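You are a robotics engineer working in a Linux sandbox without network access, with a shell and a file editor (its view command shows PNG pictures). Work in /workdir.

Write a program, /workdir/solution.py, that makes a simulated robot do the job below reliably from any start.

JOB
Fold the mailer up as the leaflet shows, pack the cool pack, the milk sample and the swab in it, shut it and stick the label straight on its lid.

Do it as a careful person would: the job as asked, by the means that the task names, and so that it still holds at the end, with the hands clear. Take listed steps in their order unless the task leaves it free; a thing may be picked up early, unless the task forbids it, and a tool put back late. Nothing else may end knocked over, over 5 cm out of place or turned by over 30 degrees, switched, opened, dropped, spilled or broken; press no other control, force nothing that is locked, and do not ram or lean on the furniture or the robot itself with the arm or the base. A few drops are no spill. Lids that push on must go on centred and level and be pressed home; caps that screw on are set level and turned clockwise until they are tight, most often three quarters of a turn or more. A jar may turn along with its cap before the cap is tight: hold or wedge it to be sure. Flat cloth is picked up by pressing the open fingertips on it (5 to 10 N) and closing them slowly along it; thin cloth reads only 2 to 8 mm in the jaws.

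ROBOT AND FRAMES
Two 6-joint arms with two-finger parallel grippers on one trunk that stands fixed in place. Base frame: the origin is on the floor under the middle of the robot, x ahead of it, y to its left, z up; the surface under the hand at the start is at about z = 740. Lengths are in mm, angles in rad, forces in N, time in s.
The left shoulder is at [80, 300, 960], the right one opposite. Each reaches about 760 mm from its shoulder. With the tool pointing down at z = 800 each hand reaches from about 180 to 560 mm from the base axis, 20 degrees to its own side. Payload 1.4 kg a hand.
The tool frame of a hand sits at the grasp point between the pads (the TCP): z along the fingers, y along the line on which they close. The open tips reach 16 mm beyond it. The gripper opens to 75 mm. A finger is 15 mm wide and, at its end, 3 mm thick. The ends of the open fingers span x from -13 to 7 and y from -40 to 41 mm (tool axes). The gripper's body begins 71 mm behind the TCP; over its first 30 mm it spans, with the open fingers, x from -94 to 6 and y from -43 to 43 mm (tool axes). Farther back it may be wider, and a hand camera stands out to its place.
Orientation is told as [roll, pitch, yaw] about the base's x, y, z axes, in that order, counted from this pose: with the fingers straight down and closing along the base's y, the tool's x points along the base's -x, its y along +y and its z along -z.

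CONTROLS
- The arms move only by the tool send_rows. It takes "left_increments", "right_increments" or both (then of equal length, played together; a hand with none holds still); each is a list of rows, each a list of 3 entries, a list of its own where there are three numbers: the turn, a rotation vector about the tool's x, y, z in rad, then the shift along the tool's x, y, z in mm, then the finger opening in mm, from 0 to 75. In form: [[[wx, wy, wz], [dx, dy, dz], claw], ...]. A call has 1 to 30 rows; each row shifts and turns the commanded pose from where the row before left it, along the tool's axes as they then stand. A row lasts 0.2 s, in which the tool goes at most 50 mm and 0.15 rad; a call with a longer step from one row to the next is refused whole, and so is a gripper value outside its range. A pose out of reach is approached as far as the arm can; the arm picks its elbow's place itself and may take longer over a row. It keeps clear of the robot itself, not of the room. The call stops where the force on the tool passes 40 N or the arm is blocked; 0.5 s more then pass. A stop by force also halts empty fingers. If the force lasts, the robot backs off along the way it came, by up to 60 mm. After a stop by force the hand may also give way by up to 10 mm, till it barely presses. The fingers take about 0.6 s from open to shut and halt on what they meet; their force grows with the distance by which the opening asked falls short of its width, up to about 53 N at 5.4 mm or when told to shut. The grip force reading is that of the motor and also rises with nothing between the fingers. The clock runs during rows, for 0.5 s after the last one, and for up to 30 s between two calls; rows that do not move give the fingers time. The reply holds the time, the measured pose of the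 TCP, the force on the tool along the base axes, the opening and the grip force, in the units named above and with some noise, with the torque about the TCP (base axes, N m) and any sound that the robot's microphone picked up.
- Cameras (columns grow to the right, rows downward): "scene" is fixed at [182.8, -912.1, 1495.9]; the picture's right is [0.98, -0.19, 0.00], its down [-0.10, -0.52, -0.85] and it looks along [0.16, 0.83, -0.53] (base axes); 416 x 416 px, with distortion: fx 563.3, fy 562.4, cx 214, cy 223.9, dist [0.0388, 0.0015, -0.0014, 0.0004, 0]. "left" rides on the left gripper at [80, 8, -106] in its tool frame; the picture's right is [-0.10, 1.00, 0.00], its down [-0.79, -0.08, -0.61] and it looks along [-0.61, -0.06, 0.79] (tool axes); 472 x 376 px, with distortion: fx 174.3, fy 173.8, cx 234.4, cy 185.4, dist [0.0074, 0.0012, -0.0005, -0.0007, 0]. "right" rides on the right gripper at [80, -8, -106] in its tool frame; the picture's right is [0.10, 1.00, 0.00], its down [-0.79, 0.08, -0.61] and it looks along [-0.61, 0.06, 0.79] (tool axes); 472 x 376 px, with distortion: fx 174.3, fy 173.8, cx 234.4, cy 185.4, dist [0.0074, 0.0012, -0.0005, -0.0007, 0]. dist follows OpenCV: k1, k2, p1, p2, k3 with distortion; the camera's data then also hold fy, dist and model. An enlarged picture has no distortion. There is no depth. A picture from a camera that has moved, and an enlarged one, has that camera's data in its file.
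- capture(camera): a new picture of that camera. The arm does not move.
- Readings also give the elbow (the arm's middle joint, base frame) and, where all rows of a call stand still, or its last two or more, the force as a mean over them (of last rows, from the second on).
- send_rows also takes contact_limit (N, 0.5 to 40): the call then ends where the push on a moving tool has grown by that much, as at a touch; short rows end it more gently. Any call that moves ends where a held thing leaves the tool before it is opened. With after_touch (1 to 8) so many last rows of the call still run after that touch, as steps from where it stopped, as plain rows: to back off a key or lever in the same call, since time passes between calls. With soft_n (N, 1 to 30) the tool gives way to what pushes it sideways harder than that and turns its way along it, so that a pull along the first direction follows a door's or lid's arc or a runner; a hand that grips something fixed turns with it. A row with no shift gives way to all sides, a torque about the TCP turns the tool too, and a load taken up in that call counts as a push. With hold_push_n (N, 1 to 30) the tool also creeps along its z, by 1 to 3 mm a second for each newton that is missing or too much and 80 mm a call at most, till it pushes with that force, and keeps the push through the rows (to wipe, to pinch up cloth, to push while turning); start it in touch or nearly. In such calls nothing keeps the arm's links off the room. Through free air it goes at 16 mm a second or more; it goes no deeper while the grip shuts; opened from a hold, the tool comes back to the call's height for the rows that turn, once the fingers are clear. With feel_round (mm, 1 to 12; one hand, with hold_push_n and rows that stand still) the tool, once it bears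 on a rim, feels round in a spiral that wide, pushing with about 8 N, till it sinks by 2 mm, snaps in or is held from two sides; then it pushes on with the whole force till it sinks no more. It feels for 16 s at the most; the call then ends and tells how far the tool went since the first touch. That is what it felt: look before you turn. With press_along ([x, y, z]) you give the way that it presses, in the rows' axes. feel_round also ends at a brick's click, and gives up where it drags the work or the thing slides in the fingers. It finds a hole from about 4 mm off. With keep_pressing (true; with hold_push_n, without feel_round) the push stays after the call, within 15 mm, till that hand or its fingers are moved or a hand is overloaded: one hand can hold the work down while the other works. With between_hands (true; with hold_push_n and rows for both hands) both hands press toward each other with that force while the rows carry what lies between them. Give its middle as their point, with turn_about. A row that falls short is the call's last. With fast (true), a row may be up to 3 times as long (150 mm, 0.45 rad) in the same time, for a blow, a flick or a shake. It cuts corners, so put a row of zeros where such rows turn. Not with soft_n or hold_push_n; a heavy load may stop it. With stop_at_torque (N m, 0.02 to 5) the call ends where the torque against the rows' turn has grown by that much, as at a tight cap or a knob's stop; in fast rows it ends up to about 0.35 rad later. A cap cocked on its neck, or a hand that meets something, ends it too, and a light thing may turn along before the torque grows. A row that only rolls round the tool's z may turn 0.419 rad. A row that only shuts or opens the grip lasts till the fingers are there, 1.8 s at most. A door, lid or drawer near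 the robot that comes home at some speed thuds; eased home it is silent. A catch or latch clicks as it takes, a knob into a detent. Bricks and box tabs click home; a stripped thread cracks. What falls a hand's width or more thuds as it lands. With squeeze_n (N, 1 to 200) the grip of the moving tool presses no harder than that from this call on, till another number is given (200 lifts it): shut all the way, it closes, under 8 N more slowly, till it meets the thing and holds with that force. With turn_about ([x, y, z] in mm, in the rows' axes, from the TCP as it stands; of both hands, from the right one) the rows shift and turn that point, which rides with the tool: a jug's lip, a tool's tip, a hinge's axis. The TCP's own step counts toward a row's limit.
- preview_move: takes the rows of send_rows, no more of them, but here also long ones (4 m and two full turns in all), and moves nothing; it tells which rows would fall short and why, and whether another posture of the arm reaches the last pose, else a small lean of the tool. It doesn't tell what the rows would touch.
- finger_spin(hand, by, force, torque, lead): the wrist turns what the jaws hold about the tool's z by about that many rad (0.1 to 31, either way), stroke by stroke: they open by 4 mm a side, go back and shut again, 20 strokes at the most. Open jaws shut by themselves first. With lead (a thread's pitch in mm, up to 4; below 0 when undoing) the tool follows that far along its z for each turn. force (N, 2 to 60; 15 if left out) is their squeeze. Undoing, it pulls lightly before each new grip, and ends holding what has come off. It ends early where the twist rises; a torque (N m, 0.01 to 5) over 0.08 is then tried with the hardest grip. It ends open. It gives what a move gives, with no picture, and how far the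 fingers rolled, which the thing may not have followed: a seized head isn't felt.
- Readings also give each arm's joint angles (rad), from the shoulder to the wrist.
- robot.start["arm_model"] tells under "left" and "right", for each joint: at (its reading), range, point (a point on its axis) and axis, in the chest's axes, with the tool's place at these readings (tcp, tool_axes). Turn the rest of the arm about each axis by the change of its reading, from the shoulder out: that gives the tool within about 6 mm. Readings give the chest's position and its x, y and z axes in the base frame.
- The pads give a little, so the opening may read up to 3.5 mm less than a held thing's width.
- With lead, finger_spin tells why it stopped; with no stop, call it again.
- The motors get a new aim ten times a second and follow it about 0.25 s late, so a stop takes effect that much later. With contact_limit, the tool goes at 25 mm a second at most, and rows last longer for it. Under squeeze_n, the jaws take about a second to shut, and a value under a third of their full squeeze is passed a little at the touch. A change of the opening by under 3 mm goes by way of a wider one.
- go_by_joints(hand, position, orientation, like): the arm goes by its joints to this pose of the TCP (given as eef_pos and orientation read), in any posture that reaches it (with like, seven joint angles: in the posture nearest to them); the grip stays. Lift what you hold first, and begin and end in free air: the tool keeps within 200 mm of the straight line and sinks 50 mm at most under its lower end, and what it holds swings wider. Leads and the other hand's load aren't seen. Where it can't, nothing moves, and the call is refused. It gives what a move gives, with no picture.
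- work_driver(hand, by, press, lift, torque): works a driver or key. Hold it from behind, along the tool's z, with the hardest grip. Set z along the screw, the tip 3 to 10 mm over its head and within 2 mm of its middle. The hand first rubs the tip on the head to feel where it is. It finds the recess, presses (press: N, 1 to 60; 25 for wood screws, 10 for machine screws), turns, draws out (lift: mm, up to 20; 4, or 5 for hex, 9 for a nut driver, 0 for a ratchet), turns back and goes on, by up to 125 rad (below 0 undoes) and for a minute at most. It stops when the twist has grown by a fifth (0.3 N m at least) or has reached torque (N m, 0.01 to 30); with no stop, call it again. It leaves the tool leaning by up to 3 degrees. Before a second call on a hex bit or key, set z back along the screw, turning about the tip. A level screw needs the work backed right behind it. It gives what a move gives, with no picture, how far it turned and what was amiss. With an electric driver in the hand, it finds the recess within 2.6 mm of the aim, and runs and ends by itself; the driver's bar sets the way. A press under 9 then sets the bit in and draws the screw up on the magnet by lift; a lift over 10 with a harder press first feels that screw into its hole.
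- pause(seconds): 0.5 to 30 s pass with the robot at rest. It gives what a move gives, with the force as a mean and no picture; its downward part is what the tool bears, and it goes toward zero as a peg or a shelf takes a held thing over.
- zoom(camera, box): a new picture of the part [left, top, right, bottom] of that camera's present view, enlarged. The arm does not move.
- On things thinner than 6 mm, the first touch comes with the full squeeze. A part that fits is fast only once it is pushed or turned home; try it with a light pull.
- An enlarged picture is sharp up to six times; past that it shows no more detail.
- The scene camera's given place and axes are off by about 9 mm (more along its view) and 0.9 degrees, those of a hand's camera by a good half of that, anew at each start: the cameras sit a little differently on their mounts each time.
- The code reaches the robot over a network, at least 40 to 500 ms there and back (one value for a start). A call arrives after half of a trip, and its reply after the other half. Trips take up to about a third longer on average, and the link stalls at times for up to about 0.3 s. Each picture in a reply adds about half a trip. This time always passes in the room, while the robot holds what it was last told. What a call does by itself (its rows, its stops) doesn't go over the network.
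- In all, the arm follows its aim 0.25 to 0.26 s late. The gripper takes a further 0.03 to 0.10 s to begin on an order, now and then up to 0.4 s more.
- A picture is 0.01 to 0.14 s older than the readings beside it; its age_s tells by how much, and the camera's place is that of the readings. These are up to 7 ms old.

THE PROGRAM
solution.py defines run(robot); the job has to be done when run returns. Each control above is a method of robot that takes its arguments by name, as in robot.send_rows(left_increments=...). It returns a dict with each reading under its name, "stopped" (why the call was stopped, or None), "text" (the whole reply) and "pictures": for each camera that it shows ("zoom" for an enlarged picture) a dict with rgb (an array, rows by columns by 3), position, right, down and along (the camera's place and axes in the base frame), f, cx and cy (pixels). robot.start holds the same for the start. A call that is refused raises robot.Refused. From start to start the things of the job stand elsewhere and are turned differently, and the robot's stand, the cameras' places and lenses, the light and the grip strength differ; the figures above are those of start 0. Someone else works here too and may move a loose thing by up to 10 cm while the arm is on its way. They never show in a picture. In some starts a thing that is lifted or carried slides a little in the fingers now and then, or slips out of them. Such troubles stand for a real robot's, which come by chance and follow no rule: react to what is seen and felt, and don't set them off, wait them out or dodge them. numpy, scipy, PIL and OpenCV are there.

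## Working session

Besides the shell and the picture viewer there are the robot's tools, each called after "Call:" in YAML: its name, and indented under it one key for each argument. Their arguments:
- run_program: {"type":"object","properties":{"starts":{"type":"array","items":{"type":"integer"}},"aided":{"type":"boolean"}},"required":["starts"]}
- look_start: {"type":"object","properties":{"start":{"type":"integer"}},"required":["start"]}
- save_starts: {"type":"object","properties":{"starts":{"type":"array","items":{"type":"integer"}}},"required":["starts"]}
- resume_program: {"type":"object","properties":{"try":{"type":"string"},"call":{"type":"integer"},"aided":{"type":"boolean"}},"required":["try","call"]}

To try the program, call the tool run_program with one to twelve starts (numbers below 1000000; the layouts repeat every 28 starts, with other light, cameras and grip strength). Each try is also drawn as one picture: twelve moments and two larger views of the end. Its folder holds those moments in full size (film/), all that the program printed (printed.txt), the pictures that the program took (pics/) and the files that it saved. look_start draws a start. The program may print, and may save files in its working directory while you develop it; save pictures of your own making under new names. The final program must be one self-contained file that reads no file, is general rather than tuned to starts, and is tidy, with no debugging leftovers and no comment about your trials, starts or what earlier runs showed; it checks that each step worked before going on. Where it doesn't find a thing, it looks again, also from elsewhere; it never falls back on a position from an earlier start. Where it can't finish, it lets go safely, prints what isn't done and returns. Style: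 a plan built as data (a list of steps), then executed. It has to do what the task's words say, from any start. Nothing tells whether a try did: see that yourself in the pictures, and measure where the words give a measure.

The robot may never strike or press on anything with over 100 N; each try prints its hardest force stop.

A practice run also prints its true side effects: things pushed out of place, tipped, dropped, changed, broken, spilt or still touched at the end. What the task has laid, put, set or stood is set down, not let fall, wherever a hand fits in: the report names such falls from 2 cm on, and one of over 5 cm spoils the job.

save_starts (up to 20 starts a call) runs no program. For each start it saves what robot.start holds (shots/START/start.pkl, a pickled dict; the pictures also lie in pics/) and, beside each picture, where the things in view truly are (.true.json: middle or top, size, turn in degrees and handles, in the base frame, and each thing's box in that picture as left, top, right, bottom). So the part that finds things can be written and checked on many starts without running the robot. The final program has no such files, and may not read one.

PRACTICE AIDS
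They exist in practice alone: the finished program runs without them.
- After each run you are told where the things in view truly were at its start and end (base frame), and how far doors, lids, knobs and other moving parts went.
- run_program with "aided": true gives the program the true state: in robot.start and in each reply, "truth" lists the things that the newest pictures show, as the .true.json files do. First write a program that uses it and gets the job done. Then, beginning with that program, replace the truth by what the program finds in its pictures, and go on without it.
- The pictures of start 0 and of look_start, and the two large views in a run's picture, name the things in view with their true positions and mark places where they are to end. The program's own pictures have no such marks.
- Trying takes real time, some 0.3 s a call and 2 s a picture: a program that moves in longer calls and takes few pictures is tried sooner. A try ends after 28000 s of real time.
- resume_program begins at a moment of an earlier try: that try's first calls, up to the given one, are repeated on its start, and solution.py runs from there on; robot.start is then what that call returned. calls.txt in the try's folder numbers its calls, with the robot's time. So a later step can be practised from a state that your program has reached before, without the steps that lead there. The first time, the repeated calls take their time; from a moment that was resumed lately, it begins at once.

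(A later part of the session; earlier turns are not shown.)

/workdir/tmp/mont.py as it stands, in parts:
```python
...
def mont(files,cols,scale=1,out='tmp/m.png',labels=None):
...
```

```bash
cd /workdir; cat dev/h.py dev/dry.py dev/vis0.py dev/cal0.py; cat solution.py; cat tmp/v.py tmp/build.py
```

```text
import sys,os,pickle,re,traceback,inspect
sys.path.insert(0,'/workdir/dev')
from sol import *
import sol
np.set_printoptions(precision=1,suppress=True,linewidth=200)
NAMES={'mailer front wall':'front','mailer back wall':'back','mailer lid':'lid','mailer tuck flap':'tuck'}
for n,s in(('left',1),('right',-1)):
    for a,b in(('front ear','front ear'),('back ear','back ear'),('lid wing','wing'),('outer wall','outer'),('wall top','top'),('inner wall','inner')): NAMES[f'mailer {n} {a}']=(b,s)
def short(k): return k if isinstance(k,str) else 'lr'[k[1]<0]+''.join(w[0] for w in k[0].split())
LOG=open('log.txt','w')
def log(*a): print(re.sub(r'\[ ','[',re.sub(' +',' ',' '.join(map(str,a)))).replace('. ',' ').replace('.]',']'),file=LOG,flush=True)
def true_place(tr):
    loc={'floor':(0,0)}; A=[];B=[]
    for t in tr:
        k=NAMES.get(t['name'])
        if k and PANELS[k].parent=='floor': A.append(PANELS[k].hinge[:2]); B.append(t['pivot'][:2])
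        if t['name']=='mailer': m=t
    if len(A)<2: return None
    A=np.array(A);B=np.array(B,float); a=A-A.mean(0); b=B-B.mean(0); th=np.arctan2((a[:,0]*b[:,1]-a[:,1]*b[:,0]).sum(),(a*b).sum())
    return on_table(*(B.mean(0)-rot([0,0,th])[:2,:2]@A.mean(0)),np.degrees(th))
class DevRig(Rig):
    n=0; clicks=0; job=None; tr=[]; ang={}; quiet=False
    def call(s,name,**k):
        r=Rig.call(s,name,**k); s.n+=1
        if r.get('truth'):
            s.tr=r['truth']; s.seen={NAMES[t['name']]:t['now'] for t in s.tr if t['name'] in NAMES}; s.ang={**s.ang,**s.seen}
        if name!='preview_move':
            ex=[l for l in r['text'].split('\n') if not l.startswith(('left_','right_','time','chest','stops so far','left joints','right joints'))]
            if ex and 'time' in r: log('   !!',ex)
        return r
    def state(s):
        o=' '.join(f'{short(k)}={v:.0f}' for k,v in getattr(s,'seen',{}).items() if abs(v-getattr(s,'shown',{}).get(k,0))>.7)
        s.shown={**getattr(s,'shown',{}),**{k:v for k,v in getattr(s,'seen',{}).items() if abs(v-getattr(s,'shown',{}).get(k,0))>.7}}
        if getattr(s,'showlabel',0):
            for t in s.tr:
                if t['name']=='label': o+=f" L{apply(inverse(s.job.box.place),t['centre']).round()}y{wrap(t['yaw']+90-heading(s.job.box.place)):.0f} t{t['tilt']} z{t['foot_top_z']} s{t['size']}"
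        m=[t for t in s.tr if t['name']=='mailer']; P=true_place(s.tr)
        if P is not None and s.job.box:
            D=inverse(s.job.box.place)@P
            if norm(D[:2,3])>1.5 or abs(heading(D))>1: o=f'M{D[:2,3].round()}y{heading(D):.0f} '+o
        if m and m[0]['tilt']: o=f"t{m[0]['tilt']} "+o
        return o
    chop=0
    def move(s,paths,*a,**k):
        n=max(map(len,paths.values()))
        if s.chop and n>s.chop and not any(f.function=='travel' for f in inspect.stack()[1:3]):
            for i in range(0,n,s.chop): s.move({h:p[i:i+s.chop] or [At()] for h,p in paths.items()},*a,**k)
            return
        tag=[f.function for f in inspect.stack()[1:7] if f.function not in('go','both','move','play')][0]
        try: Rig.move(s,paths,*a,**k)
        finally:
            j=s.job; st=s.state()
            if j.box and (tag not in('travel','lift_off') or st): log(s.n,tag,*[f"{a.name[0]}{j.where(a)[:3,3].round()}e{(j.where(a)-j.aimed(a))[:3,3].round()}F{j.felt(a).round()}"+(f"g{s.width(a)}" if a.grip>0 or s.width(a)>.3 else '') for a in paths],'|',st)
    def wait(s,t): Rig.wait(s,t); log(s.n,'wait',s.state())
sol.Rig=DevRig
class Dev(Job):
    def look(s,*a):
        P=true_place(s.rig.tr)
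        if P is not None: s.box.place=P
        s.box.angles.update(getattr(s.rig,'seen',{}))
    def find(s,things=None):
        for t in things or s.rig.tr:
            if t['name'] in ITEMS: s.items[t['name']]=pose((*t['centre'][:2],t['centre'][2]-ITEMS[t['name']].height/2),about(UP,t['yaw']))
    def report(s):
        for t in s.rig.tr:
            if t['name'] in ITEMS or t['name']=='label': log(t['name'],apply(inverse(s.box.place),t['centre']).round(),'yaw',round(wrap(t['yaw']-heading(s.box.place))),'tilt',t['tilt'])
    def shot(s,P=(0,0,40),w=380):
        sc=s.sc; Q=apply(s.box.place,P)-sc['position']; z=Q@sc['along']; u=Q@sc['right']/z*sc['f']+sc['cx']; v=Q@sc['down']/z*sc['f']+sc['cy']; k=w/2*sc['f']/z
        u=np.clip(u,k,415-k); v=np.clip(v,k,415-k); s.rig.call('zoom',camera='scene',box=[int(u-k),int(v-k),int(u+k),int(v+k)]); log(s.rig.n,'shot',s.rig.state())
    def snap(s,c): s.rig.call('capture',camera=c); log(s.rig.n,'snap',s.rig.state())
    def save(s,tag=''):
        r=s.rig.robot; rd=s.rig.reading; s.rig.robot=None; s.rig.reading=None
        pickle.dump(s,open(f'state{s.rig.n}.pkl','wb')); s.rig.robot=r; s.rig.reading=rd; log('=====',s.rig.n,tag,'t=%.0f'%rd['time'])
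    def drag(j,goal):
        G=inverse(j.box.place)@goal; P={a:vec(0,110*s,2.5) for s,a in j.arm.items()}; O={a:stance(0,0,10*s) for s,a in j.arm.items()}
        for a in P: j.press(a,P[a]+2*UP,O[a],6)
        j.both({a:[At(P[a],push=unit(apply(G,P[a])-P[a])*4-6*UP),At(apply(G,P[a]),G[:3,:3]@O[a]),At(push=NONE),At(apply(G,P[a])+30*UP)] for a in P},8); j.look()
def begin(robot,state=None):
    if state:
        import glob
        j=pickle.load(open(glob.glob(f'/workdir/runs/{state[0]}*/state{state[1]}.pkl')[0],'rb')); j.rig.robot=robot; j.rig.reading=robot.start
        for a in j.arm.values(): a.load=getattr(a,'load',NO_POINTS); a.body=Arm(a.name).body
        j.items=getattr(j,'items',{}); j.label=getattr(j,'label',None); return j
    j=Dev(robot); j.rig.job=j; j.rig.tr=robot.start['truth']; j.box=Mailer(true_place(j.rig.tr)); j.sc={k:v for k,v in robot.start['pictures']['scene'].items() if k!='rgb'}
    K={10:(320,-18),12:(355,21),19:(331,-69),22:(349,-43)}; st=min(K,key=lambda k:norm(j.box.place[:2,3]-K[k]))
    C=pickle.load(open('/workdir/dev/calib.pkl','rb')); j.start=st
    for a in j.arm.values(): a.faults=C[st,a.name][0]; j.rig.take_stock(a)
    return j
def guarded(f):
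    def run(robot):
        try: f(robot)
        except Exception: log(''.join(traceback.format_exc().splitlines(True)[-1:])+' < '.join(f'{f.name}:{f.lineno}' for f in traceback.extract_tb(sys.exc_info()[2])[::-1]))
    return run
"""dry run of solution.py on an ideal robot: reach and clearances"""
import sys,os,runpy; os.chdir('/workdir/tmp'); sys.path.insert(0,'/workdir/dev')
from h import *
import h
class Fake:
    class Refused(Exception): pass
    start={'time':0}
    def rd(s):
        r={'time':0,'stopped':None,'text':'','pictures':{}}
        for a in s.j.arm.values():
            M=a.command(a.aim,NONE); r[a.name+'_eef_pos']=M[:3,3]; r[a.name+'_orientation']=Rotation.from_matrix(M[:3,:3]@FINGERS_DOWN).as_euler('xyz'); r[a.name+'_gripper_width']=a.grip
        return r
    def __getattr__(s,n): return lambda **k:s.rd()
F=Fake(); b0=h.begin
def begin(robot,state=None):
    j=b0(robot,state); F.j=j; j.rig.reading=F.rd(); j.rig.chop=0; return j
h.begin=begin
def play(s,states,options,p0=Rig.play):
    j=s.job; tag=[f.function for f in inspect.stack()[1:8] if f.function not in('go','both','move')][0]; out=[]
    for a,row in states.items():
        b=j.arm[-a.side]; m=[]
        for i,(sent,tip,g,_) in enumerate(row):
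            bt,bg=(states[b][i][1:3] if b in states else (b.aim,b.grip)); q=a.joints(sent)
            P=j.box.points(); loc=apply(inverse(tip),P); far=P[np.linalg.norm(loc,axis=1)>45]
            m.append((a.gap(tip,g,cKDTree(b.outline(bt,bg))),a.link_gap(tip,b.links(bt)),a.gap(tip,g,cKDTree(far)),np.degrees(min((q-JOINT_LOW).min(),(JOINT_HIGH-q).min())),apply(tip,a.body)[:,2].min()-740))
        m=np.min(m,0)
        if m[0]<15 or m[1]<15 or (m[2]<8) or m[3]<3 or m[4]<15: print(tag,a.name,'hand,link,box,joint,table',m.round(),'at',(inverse(j.box.place)@row[-1][1])[:3,3].round())
    p0(s,states,options)
DevRig.play=play; DevRig.chop=property(lambda s:0,lambda s,v:None); Dev.save=lambda s,*a:print('--'); Dev.shot=Dev.snap=lambda *a:None
def look(s,*a):
    for k in s.box.angles:
        if s.box.angles[k]<1 and getattr(s,'last',None) and k in s.last: s.box.angles[k]=s.last[k]
Dev.look=look; pr=Job.prise
def prise(s,arm,holder,hinge,*a):
    sg=int(np.sign(hinge[1])); s.last={'front':19} if hinge[0]<0 else {('back ear',sg):19} if hinge[0]>50 else {('outer',sg):3,('top',sg):11,('inner',sg):11}
    return pr(s,arm,holder,hinge,*a)
Dev.prise=prise; Dev.felt=lambda s,a:a.push@s.box.place[:3,:3]
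runpy.run_path('/workdir/solution.py')['run'](F); print(open('log.txt').read().splitlines()[-2:])
from base0 import *
from scipy.ndimage import map_coordinates, gaussian_filter
class Cam:
    def __init__(s,p):
        R=np.array([p['right'],p['down'],p['along']]).T; u,_,vt=np.linalg.svd(R)
        s.M=T(u@vt,p['position']); s.f=np.array([p['f'],p.get('fy',p['f'])]); s.c=np.array([p['cx'],p['cy']]); s.d=p.get('dist',np.zeros(5)); s.rgb=p['rgb']
    def project(s,P,M=None):
        M=s.M if M is None else M
        Q=(P-M[:3,3])@M[:3,:3]; z=np.maximum(Q[...,2],1.); x=Q[...,0]/z; y=Q[...,1]/z; r=np.minimum(x*x+y*y,4)
        k1,k2,p1,p2,k3=s.d; k=1+r*(k1+r*(k2+r*k3))
        return np.stack([x*k+2*p1*x*y+p2*(r+2*x*x),y*k+p1*(r+2*y*y)+2*p2*x*y],-1)*s.f+s.c
HALF=[(-109,0),(-110.5,5.5),(-114.5,9.5),(-120,11),(-120,88.5),(-118,88.5),(-116,119),(-101.5,143.5),(-66,143.5),(-62,139.5),(-61,139.5),(-61,152.5),(-57,152.5),(-54,219.5),(54,219.5),(57,152.5),(61,152.5),(61,139.5),(62,139.5),(66,143.5),(101.5,143.5),(116,119),(118,88.5),(122,88.5),(122,81),(124.5,81),(126.5,90),(131,99),(141,110),(156,122),(175,132.5),(213.5,132.5),(231,81),(238.5,81),(238.5,76),(273,76),(281,74.5),(288,70),(292.5,63),(294,55),(294,0)]
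OUT=np.array(HALF+[(u,-v) for u,v in HALF[-2:0:-1]],float)
def samples(poly,step=6,minlen=7):
    P=[];D=[]
    for a,b in zip(poly,np.roll(poly,-1,0)):
        L=np.linalg.norm(b-a)
        if L<minlen: continue
        n=max(1,int(L/step))
        for t in (np.arange(n)+.5)/n: P.append(a+t*(b-a)); D.append((b-a)/L)
    return np.array(P),np.array(D)
def delta(x): return T(rv(x[:3]),x[3:6])
def truth_pose(things):
    loc={'mailer':(0,0),'mailer front wall':(-59,0),'mailer back wall':(59,0),'mailer lid':(120,0),'mailer tuck flap':(235,0)}
    for n,s in(('left',1),('right',-1)):
        loc.update({f'mailer {n} outer wall':(0,90.6*s),f'mailer {n} wall top':(0,151.3*s),f'mailer {n} inner wall':(0,158.8*s),f'mailer {n} front ear':(-89.7,87.6*s),f'mailer {n} back ear':(89.7,87.6*s)})
    A=np.array([loc[t['name']] for t in things if t['name'] in loc]); B=np.array([t.get('pivot',t.get('centre'))[:2] for t in things if t['name'] in loc])
    a=A-A.mean(0); b=B-B.mean(0); th=np.arctan2((a[:,0]*b[:,1]-a[:,1]*b[:,0]).sum(),(a*b).sum())
    R=rv([0,0,th]); return T(R,np.r_[B.mean(0)-R[:2,:2]@A.mean(0),740])
def fit_cam(cam,B,M0=None,dbg=None,prior=(0.1,20)):
    p,d=samples(OUT); P=np.c_[p,np.full(len(p),2.8)]@B[:3,:3].T+B[:3,3]; N=np.c_[-d[:,1],d[:,0],0*d[:,0]]@B[:3,:3].T; D=np.c_[d,0*d[:,0]]@B[:3,:3].T
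    rgb=cam.rgb.astype('f4'); F=np.log(rgb[...,2]+15); H,W=F.shape; sc=cam.f[0]/174
    M=cam.M.copy() if M0 is None else M0.copy()
    wood=gaussian_filter((rgb[...,0]-rgb[...,2])/(rgb[...,0]+rgb[...,2]+10),1)
    def at(F,q): return map_coordinates(F,[q[...,1],q[...,0]],order=1,mode='nearest')
    def ins(q): return (q[...,0]>2)&(q[...,0]<W-3)&(q[...,1]>2)&(q[...,1]<H-3)
    if M0 is None:
        G=gaussian_filter(F,1.5*sc); best=(-1,)
        for rz in np.arange(-.08,.081,.02):
            M1=M@delta([0,0,rz,0,0,0]); q=cam.project(P,M1); n=cam.project(P+N,M1)-q; t=cam.project(P+D,M1)-q
            nn=np.c_[-t[:,1],t[:,0]]; nn*=np.sign((nn*n).sum(1))[:,None]/np.linalg.norm(nn,axis=1)[:,None]
            for rx in np.arange(-.12,.121,.015):
              for ry in np.arange(-.12,.121,.015):
                M2=M@delta([rx,ry,rz,0,0,0]); q=cam.project(P[::2],M2); a=q+nn[::2]*3*sc
                s=(np.clip(at(G,q-nn[::2]*3*sc)-at(G,a),-.3,.6)*ins(q)*(at(wood,a)>.15)).sum()
                if s>best[0]: best=(s,M2)
        M=best[1]
    for rng in [8,6,4,3,2,2]:
        G=gaussian_filter(F,max(.6,rng*sc/5))
        q=cam.project(P,M); n=cam.project(P+N,M)-q; t=cam.project(P+D,M)-q
        nn=np.c_[-t[:,1],t[:,0]]; nn*=np.sign((nn*n).sum(1))[:,None]/np.linalg.norm(nn,axis=1)[:,None]
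        s=np.arange(-rng*sc,rng*sc+.01,.25); Q=q[:,None]+s[None,:,None]*nn[:,None]
        g=at(G,Q-.75*nn[:,None])-at(G,Q+.75*nn[:,None]); k=g.argmax(1); i=np.arange(len(k)); e=Q[i,k]
        ok=ins(e)&(k>0)&(k<len(s)-1)&(at(F,e-3*nn)-at(F,e+3*nn)>.25)&(at(wood,e+4*nn)-at(wood,e-4*nn)>.08)&(((P-M[:3,3])@M[:3,2])>20)
        if ok.sum()<15: return None
        for it in range(3):
            f=lambda M:((cam.project(P[ok],M)-e[ok])*nn[ok]).sum(1)
            r=f(M); J=np.array([(f(M@delta(np.eye(6)[j]*1e-3))-r)/1e-3 for j in range(6)]).T
            w=1/(1+(r/(rng*sc/4))**2); A=J.T@(J*w[:,None])+np.diag([1/prior[0]**2]*3+[1/prior[1]**2]*3)
            M=M@delta(-np.linalg.solve(A,J.T@(w*r)))
    if dbg is not None:
        im=cv2.resize(cam.rgb[:,:,::-1],None,fx=2,fy=2,interpolation=cv2.INTER_CUBIC)
        for a,o in zip(cam.project(P,M),ok):
            if abs(a).max()<2000: cv2.circle(im,tuple(np.round(a*2+.5).astype(int)),1,(0,255,0) if o else (0,0,255),-1)
        dbg.append(im)
    return M,ok.sum(),np.sqrt(np.median(r**2))*1.48,A,(ok,r)
def tips(cam):
    """tool pose of camera as given"""
from vis0 import *
from scipy.optimize import least_squares
def grav(h,q):
    M,P,A=chain(h,q)
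    ms=[(1,(P[1]+P[2])/2,1.2),(2,(P[2]+P[3])/2,.9),(3,(P[3]+P[4])/2,.45),(4,P[4]+M[:3,2]*20,.4),(5,P[4]+M[:3,2]*90,.6)]
    return np.array([sum(((c-P[j])[0]*A[j][1]-(c-P[j])[1]*A[j][0])*9.81e-3*m for k,c,m in ms if k>=j) for j in range(6)])
def true_tool(h,q,x,g=None):
    g=grav(h,q) if g is None else g
    S=T(np.eye(3),[300,0,800])
    return S@delta(x[18:24])@np.linalg.inv(S)@chain(h,q+x[:6]+x[12:18]*g)[0]
def find_tips(p):
    g=p['rgb'].astype('f4').mean(2); g=gaussian_filter(g,.7); H,W=g.shape; out=[]
    card=np.median(g[:60])
    m=(g<card*.68).astype('u1'); m=cv2.morphologyEx(m,cv2.MORPH_OPEN,np.ones((5,5),'u1'))
    n,lab,st,_=cv2.connectedComponentsWithStats(m)
    for lo,hi in((0,W//2),(W//2,W)):
        l=lab[:,lo:hi]; k=np.bincount(l[l>0]).argmax(); ys,xs=np.nonzero(l==k); y0=ys.min(); x0=xs[ys<y0+5].mean()+lo
        out.append((x0,y0-.5))
    return np.array(out)
SIG=np.r_[[.05]*6,[.007]*3,[4,4,8],[.001,.002,.003,.008,.005,.001],[.005]*3,[8]*3]
MEAN=np.zeros(24); MEAN[13]=.001; MEAN[15]=.011
TIP=np.array([4.6,39.75,15.5])
def calibrate(h,L,X,zp,w,tip=TIP,tw=.7):
    G=[grav(h,l[0]) for l in L]; zc=Cam(zp); uv=find_tips(zp)
    P=np.array([tip*[1,-1,1],tip])+np.array([[0,-1,0],[0,1,0]])*(w-75)/2
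    def res(y):
        x=MEAN+y*SIG; o=[]; Xc=X@delta(x[6:12])
        for l,g in zip(L,G):
            E=np.linalg.inv(l[2])@true_tool(h,l[0],x,g)@Xc
            o.append(np.r_[logR(E[:3,:3])/.003,E[:3,3]/.9])
        return np.r_[np.ravel(o),y,((zc.project(P,Xc)-uv)/tw).ravel()]
    f=least_squares(res,np.zeros(24),loss='soft_l1')
    x=MEAN+f.x*SIG
    return x,X@delta(x[6:12]),f,zc,uv
import sys; sys.path.insert(0,'/workdir/dev')
from h import *
@guarded
def run(robot):
    j=begin(robot,('047',303)); j.rig.chop=0; rig=j.rig; a=j.right; rig.showlabel=1
    j.label=pose((401,-408,815),about(UP,-36)); R=about(V,-40)@stance(90)
    j.park(j.left)
    try:
        j.peel_label(R); j.snap('right'); j.save()
        j.lay_label(R); j.shot((0,0,60),250); j.save(); rig.chop=2
        j.leave_label(); j.snap('right'); j.save(); j.shot((0,0,60),250)
        j.press(j.left,vec(-28,-10,61),stance(-90,0,25),8); j.lift_off(j.left,60)
    finally: j.shot((0,0,60),250)
import sys,glob,os; sys.path.insert(0,'/workdir/tmp')
from mont import *
d=sorted(glob.glob('/workdir/runs/*'))[-1] if len(sys.argv)<2 or sys.argv[1]=='-' else glob.glob('/workdir/runs/'+sys.argv[1])[0]
print(d)
if os.path.exists(d+'/log.txt'): print(open(d+'/log.txt').read())
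f=[x for x in sorted(glob.glob(d+'/pics/*.png')) if not os.path.basename(x).startswith('000')]
if len(sys.argv)>2: f=eval('f['+sys.argv[2]+']')
if f: mont(f[-12:],4 if len(f)>6 else 3 if len(f)>4 else 2,1,'/workdir/tmp/m1.png',[os.path.basename(x) for x in f[-12:]])
import glob
s=''.join(open(f).read() for f in sorted(glob.glob('/workdir/src/*.py')))
open('/workdir/dev/sol.py','w').write(s.rstrip()+'\n')
```

View /workdir/start0/pics/000_scene.png

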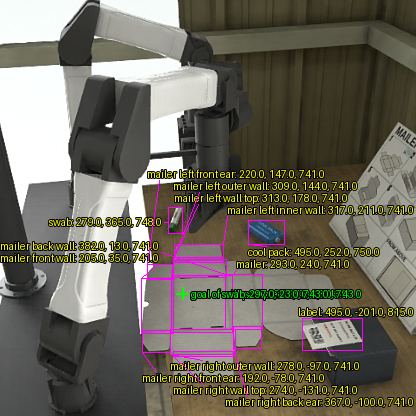

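```bash
cd /workdir; ls runs | tail -30; ls shots/22 shots/22/pics; cat tmp/mont.py; ls tmp; cat dev/base0.py; python - <<'E'
import pickle
L=pickle.load(open('tmp/layouts.pkl','rb'))
print(type(L)); 
k=list(L)[0] if isinstance(L,dict) else 0
print({n:v for n,v in L[k].items() if not n.startswith('mailer ')})
E
```

```text
022_start22
023_start22
024_start22
025_start22
026_start22
027_start22
028_start22
029_start22
030_start22
031_start22
032_start22
033_start22
034_start22
035_start22
036_start22
037_start22
038_start22
039_start22
040_start22
041_start22
042_start22
043_start22
044_start22
045_start22
046_start22
047_start22
048_start22
049_start22
050_start22
051_start22
shots/22:
pics
start.pkl

shots/22/pics:
000_left.json
000_left.png
000_left.true.json
000_right.json
000_right.png
000_right.true.json
000_scene.json
000_scene.png
000_scene.true.json
import sys,cv2,numpy as np
def mont(files,cols,scale=1,out='tmp/m.png',labels=None):
    ims=[cv2.imread(f) if isinstance(f,str) else f for f in files]
    h=max(i.shape[0] for i in ims); w=max(i.shape[1] for i in ims)
    rows=(len(ims)+cols-1)//cols
    M=np.zeros((rows*h,cols*w,3),np.uint8)
    for k,i in enumerate(ims):
        i=i.copy()
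        if labels: cv2.putText(i,str(labels[k]),(3,14),0,0.5,(0,255,255),1)
        M[k//cols*h:k//cols*h+i.shape[0],k%cols*w:k%cols*w+i.shape[1]]=i
    if scale!=1: M=cv2.resize(M,None,fx=scale,fy=scale,interpolation=cv2.INTER_CUBIC if scale>1 else cv2.INTER_AREA)
    cv2.imwrite(out,M)
a.py
b.py
blank.png
bound.pkl
build.py
c.py
cal.pkl
d.py
e.py
k.py
lay.py
layouts.pkl
log.txt
m1.png
m2.png
mont.py
v.py
import numpy as np, cv2, time
from scipy.spatial.transform import Rotation as Rot
R0=np.diag([-1.,1,-1])
def rv(v): return Rot.from_rotvec(np.asarray(v,float)).as_matrix()
def logR(R): return Rot.from_matrix(R).as_rotvec()
def rpy(r,p,y): return Rot.from_euler('xyz',[r,p,y]).as_matrix()@R0
def T(R,p):
    M=np.eye(4); M[:3,:3]=R; M[:3,3]=p; return M
def pose(r,h): return T(rpy(*r[h+'_orientation']),r[h+'_eef_pos'])
def rows(A,B,g,v=25.,w=0.12,n=None):
    d=B[:3,3]-A[:3,3]; a=logR(A[:3,:3].T@B[:3,:3])
    n=n or max(1,int(np.ceil(max(np.linalg.norm(d)/v,np.linalg.norm(a)/w))))
    out=[];R=A[:3,:3]
    for i in range(n):
        out.append([list(map(float,a/n)),list(map(float,R.T@d/n)),float(g)]); R=R@rv(a/n)
    return out
def err(A,B):
    return np.round(B[:3,3]-A[:3,3],1), np.round(np.degrees(logR(B[:3,:3]@A[:3,:3].T)),2)

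def fk(model,q):
    M=T(np.array(model['tool_axes']).T,np.array(model['tcp'])+[0,0,960.])
    for i in range(6,-1,-1):
        a=np.array(model['axis'][i]); 
        if not a.any(): continue
        R=rv(a/np.linalg.norm(a)*(q[i]-model['at'][i])); p=np.array(model['point'][i])+[0,0,960.]
        M=T(R,p-R@p)@M
    return M

SIDE={'left':1.,'right':-1.}
FORE=np.hypot(245,60); FA=np.arctan2(60,245)
QLO=np.array([-2.583,-1.536,0.035,-1.536,0.035,-2.059]); QHI=np.array([3.019,2.059,3.054,1.536,3.107,2.059])
def ik(h,M):
    """six joint angles (as read), and the least margin to a limit"""
    s=SIDE[h]; x,z=M[:3,0],M[:3,2]
    W=M[:3,3]-166.3*z-44*x
    az=np.arctan2(W[1]-300*s,W[0]-60); er=np.array([np.cos(az),np.sin(az),0]); et=np.array([-er[1],er[0],0])
    side=np.arcsin(np.clip(z@et,-1,1)); pitch=np.arctan2(z@er,z[2])%(2*np.pi)
    d=np.array([np.sin(pitch),np.cos(pitch)])
    P=np.array([np.hypot(W[0]-60,W[1]-300*s)-20,W[2]-960])-74*d
    L=np.linalg.norm(P); c=(L*L-264**2-FORE**2)/(2*264*FORE)
    if abs(c)>1: return None,-(abs(c)-1)-0.2
    e=np.arccos(c); q2=np.arctan2(P[0],P[1])-np.arctan2(FORE*np.sin(e),264+FORE*np.cos(e))
    q4=e+FA; q5=pitch-q2-q4
    x0=np.cos(pitch)*er-np.sin(pitch)*np.array([0,0,1.]); y0=np.cross(z,x0)
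    roll=np.arctan2(x@y0,x@x0)
    q=np.array([-s*az,q2,q4,q5,np.pi/2+s*side,-s*roll])
    return q,min((q-QLO).min(),(QHI-q).min(),e-0.05)

def Rx(a): c,s=np.cos(a),np.sin(a); return np.array([[1,0,0],[0,c,-s],[0,s,c]])
def Ry(a): c,s=np.cos(a),np.sin(a); return np.array([[c,0,s],[0,1,0],[-s,0,c]])
def Rz(a): c,s=np.cos(a),np.sin(a); return np.array([[c,-s,0],[s,c,0],[0,0,1]])
def chain(h,q):
    s=SIDE[h]; R1=Rz(-s*q[0]); p1=np.array([60,300*s,960.]); p2=p1+R1[:,0]*20
    R2=R1@Ry(q[1]); p3=p2+R2[:,2]*264
    R3=R2@Ry(q[2]); p4=p3+R3@[-60,0,245]
    R4=R3@Ry(q[3]); p5=p4+R4[:,2]*74
    R5=R4@Rx(-s*(q[4]-np.pi/2)); R6=R5@Rz(-s*q[5])
    M=T(R6,p5+R6@[44,0,166.3])
    return M,np.array([p1,p2,p3,p4,p5,p5]),np.array([-s*R1[:,2],R1[:,1],R1[:,1],R1[:,1],-s*R4[:,0],-s*R6[:,2]])
<class 'dict'>
{'mailer': {'name': 'mailer', 'centre': [293.0, 24.0, 741.0], 'size': [181.0, 118.0, 3.0], 'yaw': -97.0, 'tilt': 0, 'foot_top_z': [740.0, 743.0], 'box': [-11, 76, 132, 152]}, 'cool pack': {'name': 'cool pack', 'centre': [495.0, 252.0, 750.0], 'size': [94.0, 50.0, 20.0], 'yaw': -66.0, 'tilt': 0, 'foot_top_z': [740.0, 760.0], 'box': [197, 177, 239, 209]}, 'milk sample': {'name': 'milk sample', 'centre': [391.0, 452.0, 757.0], 'size': [46.0, 46.0, 34.0], 'yaw': 160.0, 'tilt': 0, 'foot_top_z': [740.0, 774.0], 'box': [298, 129, 329, 158]}, 'swab': {'name': 'swab', 'centre': [279.0, 365.0, 748.0], 'size': [113.0, 20.0, 17.0], 'yaw': -108.0, 'tilt': 0, 'foot_top_z': [740.0, 757.0], 'box': [226, 65, 299, 94]}, 'label': {'name': 'label', 'centre': [495.0, -201.0, 815.0], 'size': [60.0, 90.0, 0.0], 'yaw': -89.0, 'tilt': 0, 'foot_top_z': [814.0, 816.0], 'box': [-10, 223, 39, 252]}}
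```

```bash
cd /workdir; python - <<'E'
import pickle,cv2,sys,numpy as np
sys.path.insert(0,'tmp')
from mont import *
ims=[];lab=[]
for s in range(0,28):
    st=pickle.load(open(f'shots/{s}/start.pkl','rb'))
    ims.append(st['pictures']['scene']['rgb'][:,:,::-1].copy()); lab.append(s)
mont(ims[:12],4,1,'tmp/m1.png',lab[:12]); mont(ims[12:28],4,1,'tmp/m2.png',lab[12:])
print(st.keys(), st['pictures']['scene'].keys())
L=pickle.load(open('tmp/layouts.pkl','rb'))
for s in range(28):
    st=pickle.load(open(f'shots/{s}/start.pkl','rb'))
    l=L[s]; p=st['pictures']
    print(s,'M',l['mailer']['centre'][:2],(l['mailer']['yaw']+90), 'C',l['cool pack']['centre'][:2],l['cool pack']['yaw'],'m',l['milk sample']['centre'][:2],'S',l['swab']['centre'][:2],l['swab']['yaw'],'L',l['label']['centre'][:2],l['label']['yaw']+90, 'cam',np.round(p['scene']['position']),round(p['scene']['f']),round(p['left']['f']),p['left']['rgb'].shape[:2],np.round(st['left_eef_pos']),np.round(st['right_eef_pos']))
E
```

```text
dict_keys(['stopped', 'text', 'time', 'left_eef_pos', 'left_orientation', 'left_ft_force', 'left_moment', 'left_gripper_width', 'left_grasp_force', 'left_joint angles', 'left_elbow', 'right_eef_pos', 'right_orientation', 'right_ft_force', 'right_moment', 'right_gripper_width', 'right_grasp_force', 'right_joint angles', 'right_elbow', 'chest position', 'chest axes', 'pictures', 'arm_model']) dict_keys(['position', 'right', 'down', 'along', 'f', 'cx', 'cy', 'fy', 'dist', 'model', 'age_s', 'rgb'])
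0 M [293.0, 24.0] -7.0 C [495.0, 252.0] -66.0 m [391.0, 452.0] S [279.0, 365.0] -108.0 L [495.0, -201.0] 1.0 cam [ 183. -912. 1496.] 563 174 (376, 472) [305. 304. 956.] [273. -13. 982.]
1 M [327.0, -90.0] -4.0 C [417.0, 232.0] -113.0 m [509.0, 301.0] S [538.0, 145.0] 26.0 L [498.0, -356.0] -6.0 cam [ 150. -626. 1478.] 541 174 (376, 472) [ 258.  466. 1025.] [262. -82. 987.]
2 M [290.0, -57.0] -49.0 C [220.0, 200.0] 179.0 m [226.0, 309.0] S [348.0, 208.0] 150.0 L [239.0, -478.0] 22.0 cam [  42. -801. 1470.] 413 174 (376, 472) [297. 155. 995.] [ 301. -144.  978.]
3 M [379.0, -66.0] 8.0 C [646.0, 135.0] 62.0 m [523.0, 244.0] S [424.0, 240.0] 92.0 L [467.0, -400.0] 35.0 cam [ 231. -689. 1486.] 463 174 (376, 472) [ 299.  150. 1013.] [ 360. -164.  956.]
4 M [255.0, 9.0] 9.0 C [357.0, 257.0] 172.0 m [493.0, 211.0] S [452.0, 363.0] 145.0 L [485.0, -282.0] -40.0 cam [ 166.   20. 1784.] 308 174 (376, 472) [ 220.  502. 1023.] [270. -47. 956.]
5 M [282.0, -75.0] -15.0 C [324.0, 280.0] 146.0 m [455.0, 128.0] S [527.0, 182.0] 89.0 L [415.0, -405.0] -25.0 cam [ 141.   44. 1804.] 319 174 (376, 472) [ 262.  457. 1025.] [ 258.  -92. 1000.]
6 M [362.0, -112.0] -6.0 C [634.0, 198.0] -19.0 m [412.0, 162.0] S [519.0, 92.0] 176.0 L [374.0, -502.0] 29.0 cam [ 230. -918. 1440.] 464 174 (376, 472) [268.  56. 984.] [ 292. -162. 1011.]
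7 M [392.0, -43.0] 7.0 C [525.0, 230.0] 53.0 m [261.0, 276.0] S [453.0, 373.0] -63.0 L [358.0, -398.0] 12.0 cam [  85. -750. 1423.] 490 174 (376, 472) [323. 228. 955.] [ 256.  -96. 1001.]
8 M [426.0, -50.0] 16.0 C [396.0, 345.0] -152.0 m [537.0, 232.0] S [637.0, 263.0] 77.0 L [398.0, -356.0] -19.0 cam [ 144. -966. 1674.] 590 174 (376, 472) [ 244.  482. 1003.] [320. -94. 956.]
9 M [465.0, 16.0] -33.0 C [479.0, 372.0] -139.0 m [368.0, 216.0] S [675.0, 188.0] -82.0 L [496.0, -418.0] 9.0 cam [ 275. -772. 1408.] 467 174 (376, 472) [322. 227. 956.] [268. -53. 956.]
10 M [320.0, -18.0] -15.0 C [420.0, 240.0] 73.0 m [519.0, 135.0] S [599.0, 239.0] -113.0 L [535.0, -385.0] 15.0 cam [ 197. -818. 1388.] 564 174 (376, 472) [ 292.  161. 1015.] [ 315. -111.  956.]
11 M [355.0, -67.0] -23.0 C [277.0, 239.0] -135.0 m [405.0, 429.0] S [617.0, 227.0] 44.0 L [408.0, -363.0] -19.0 cam [  171. -1024.  1570.] 580 174 (376, 472) [370. 218. 956.] [ 312. -120.  956.]
12 M [355.0, 21.0] 17.0 C [363.0, 416.0] -104.0 m [533.0, 256.0] S [436.0, 261.0] 73.0 L [440.0, -296.0] -6.0 cam [-264. -588. 1820.] 590 174 (376, 472) [331. 216. 982.] [ 293. -409.  955.]
13 M [344.0, -38.0] -38.0 C [333.0, 299.0] -135.0 m [222.0, 245.0] S [497.0, 265.0] -24.0 L [375.0, -403.0] 6.0 cam [ -65. -671. 1398.] 506 174 (376, 472) [342. 198. 956.] [ 257.  -96. 1008.]
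14 M [424.0, 53.0] 36.0 C [416.0, 331.0] -82.0 m [309.0, 314.0] S [561.0, 375.0] -41.0 L [512.0, -341.0] -11.0 cam [ 244.  249. 1820.] 383 174 (376, 472) [211. 511. 955.] [271. -40. 956.]
15 M [333.0, -86.0] 0.0 C [481.0, 257.0] 6.0 m [385.0, 231.0] S [626.0, 180.0] 62.0 L [536.0, -360.0] -1.0 cam [ 173. -744. 1365.] 494 174 (376, 472) [299. 148. 998.] [ 317. -103.  956.]
16 M [432.0, 69.0] -34.0 C [452.0, 289.0] 82.0 m [363.0, 315.0] S [639.0, 267.0] -106.0 L [606.0, -245.0] 9.0 cam [ 266. -494. 1513.] 542 174 (376, 472) [376. 265. 956.] [273. -29. 956.]
17 M [337.0, -147.0] -9.0 C [320.0, 183.0] -58.0 m [487.0, 227.0] S [582.0, 41.0] 88.0 L [552.0, -466.0] 3.0 cam [ 284. -772. 1491.] 410 174 (376, 472) [316. 108. 988.] [ 291. -164.  988.]
18 M [497.0, 70.0] 193.0 C [455.0, 439.0] -50.0 m [266.0, 327.0] S [613.0, 325.0] 83.0 L [524.0, -260.0] -1.0 cam [ 203. -617. 1336.] 512 174 (376, 472) [364. 274. 955.] [269. -54. 995.]
19 M [331.0, -69.0] -13.0 C [279.0, 256.0] 86.0 m [407.0, 241.0] S [545.0, 206.0] 131.0 L [422.0, -390.0] -16.0 cam [ 184. -685. 1551.] 404 174 (376, 472) [290. 164. 981.] [ 318. -100.  956.]
20 M [322.0, -101.0] 0.0 C [577.0, 114.0] -100.0 m [313.0, 180.0] S [430.0, 139.0] 157.0 L [342.0, -446.0] -32.0 cam [ 174. -778. 1489.] 457 174 (376, 472) [ 265.   65. 1007.] [ 300. -146. 1019.]
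21 M [354.0, -103.0] -1.0 C [573.0, 236.0] -77.0 m [309.0, 293.0] S [255.0, 163.0] 90.0 L [533.0, -410.0] 34.0 cam [  28. -797. 1357.] 366 174 (376, 472) [ 255.  100. 1008.] [ 346. -190.  956.]
22 M [349.0, -43.0] 3.0 C [464.0, 271.0] -148.0 m [408.0, 379.0] S [607.0, 174.0] -168.0 L [401.0, -408.0] -36.0 cam [ 246. -766. 1424.] 433 174 (376, 472) [369. 232. 956.] [267. -59. 979.]
23 M [414.0, 66.0] -29.0 C [579.0, 472.0] 47.0 m [428.0, 304.0] S [635.0, 255.0] -49.0 L [571.0, -226.0] -31.0 cam [ 150. -632. 1875.] 590 174 (376, 472) [ 302.  253. 1017.] [271. -36. 956.]
24 M [286.0, -107.0] -16.0 C [310.0, 281.0] 20.0 m [266.0, 157.0] S [477.0, 161.0] 125.0 L [436.0, -439.0] -12.0 cam [ 143. -733. 1510.] 429 174 (376, 472) [315. 112. 956.] [ 306. -134.  956.]
25 M [430.0, 83.0] -23.0 C [614.0, 325.0] 0.0 m [425.0, 420.0] S [504.0, 513.0] 65.0 L [509.0, -223.0] -26.0 cam [ 192. -461. 1638.] 397 174 (376, 472) [327. 341. 956.] [ 306. -380.  952.]
26 M [397.0, 40.0] -64.0 C [367.0, 236.0] -41.0 m [258.0, 228.0] S [500.0, 269.0] 155.0 L [498.0, -419.0] -27.0 cam [ 256. -810. 1416.] 498 174 (376, 472) [349. 187. 956.] [ 262.  -78. 1000.]
27 M [273.0, -6.0] -22.0 C [350.0, 281.0] -177.0 m [227.0, 316.0] S [521.0, 151.0] 177.0 L [519.0, -383.0] 38.0 cam [ 128. -642. 1512.] 380 174 (376, 472) [320. 232. 955.] [318. -97. 956.]
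```

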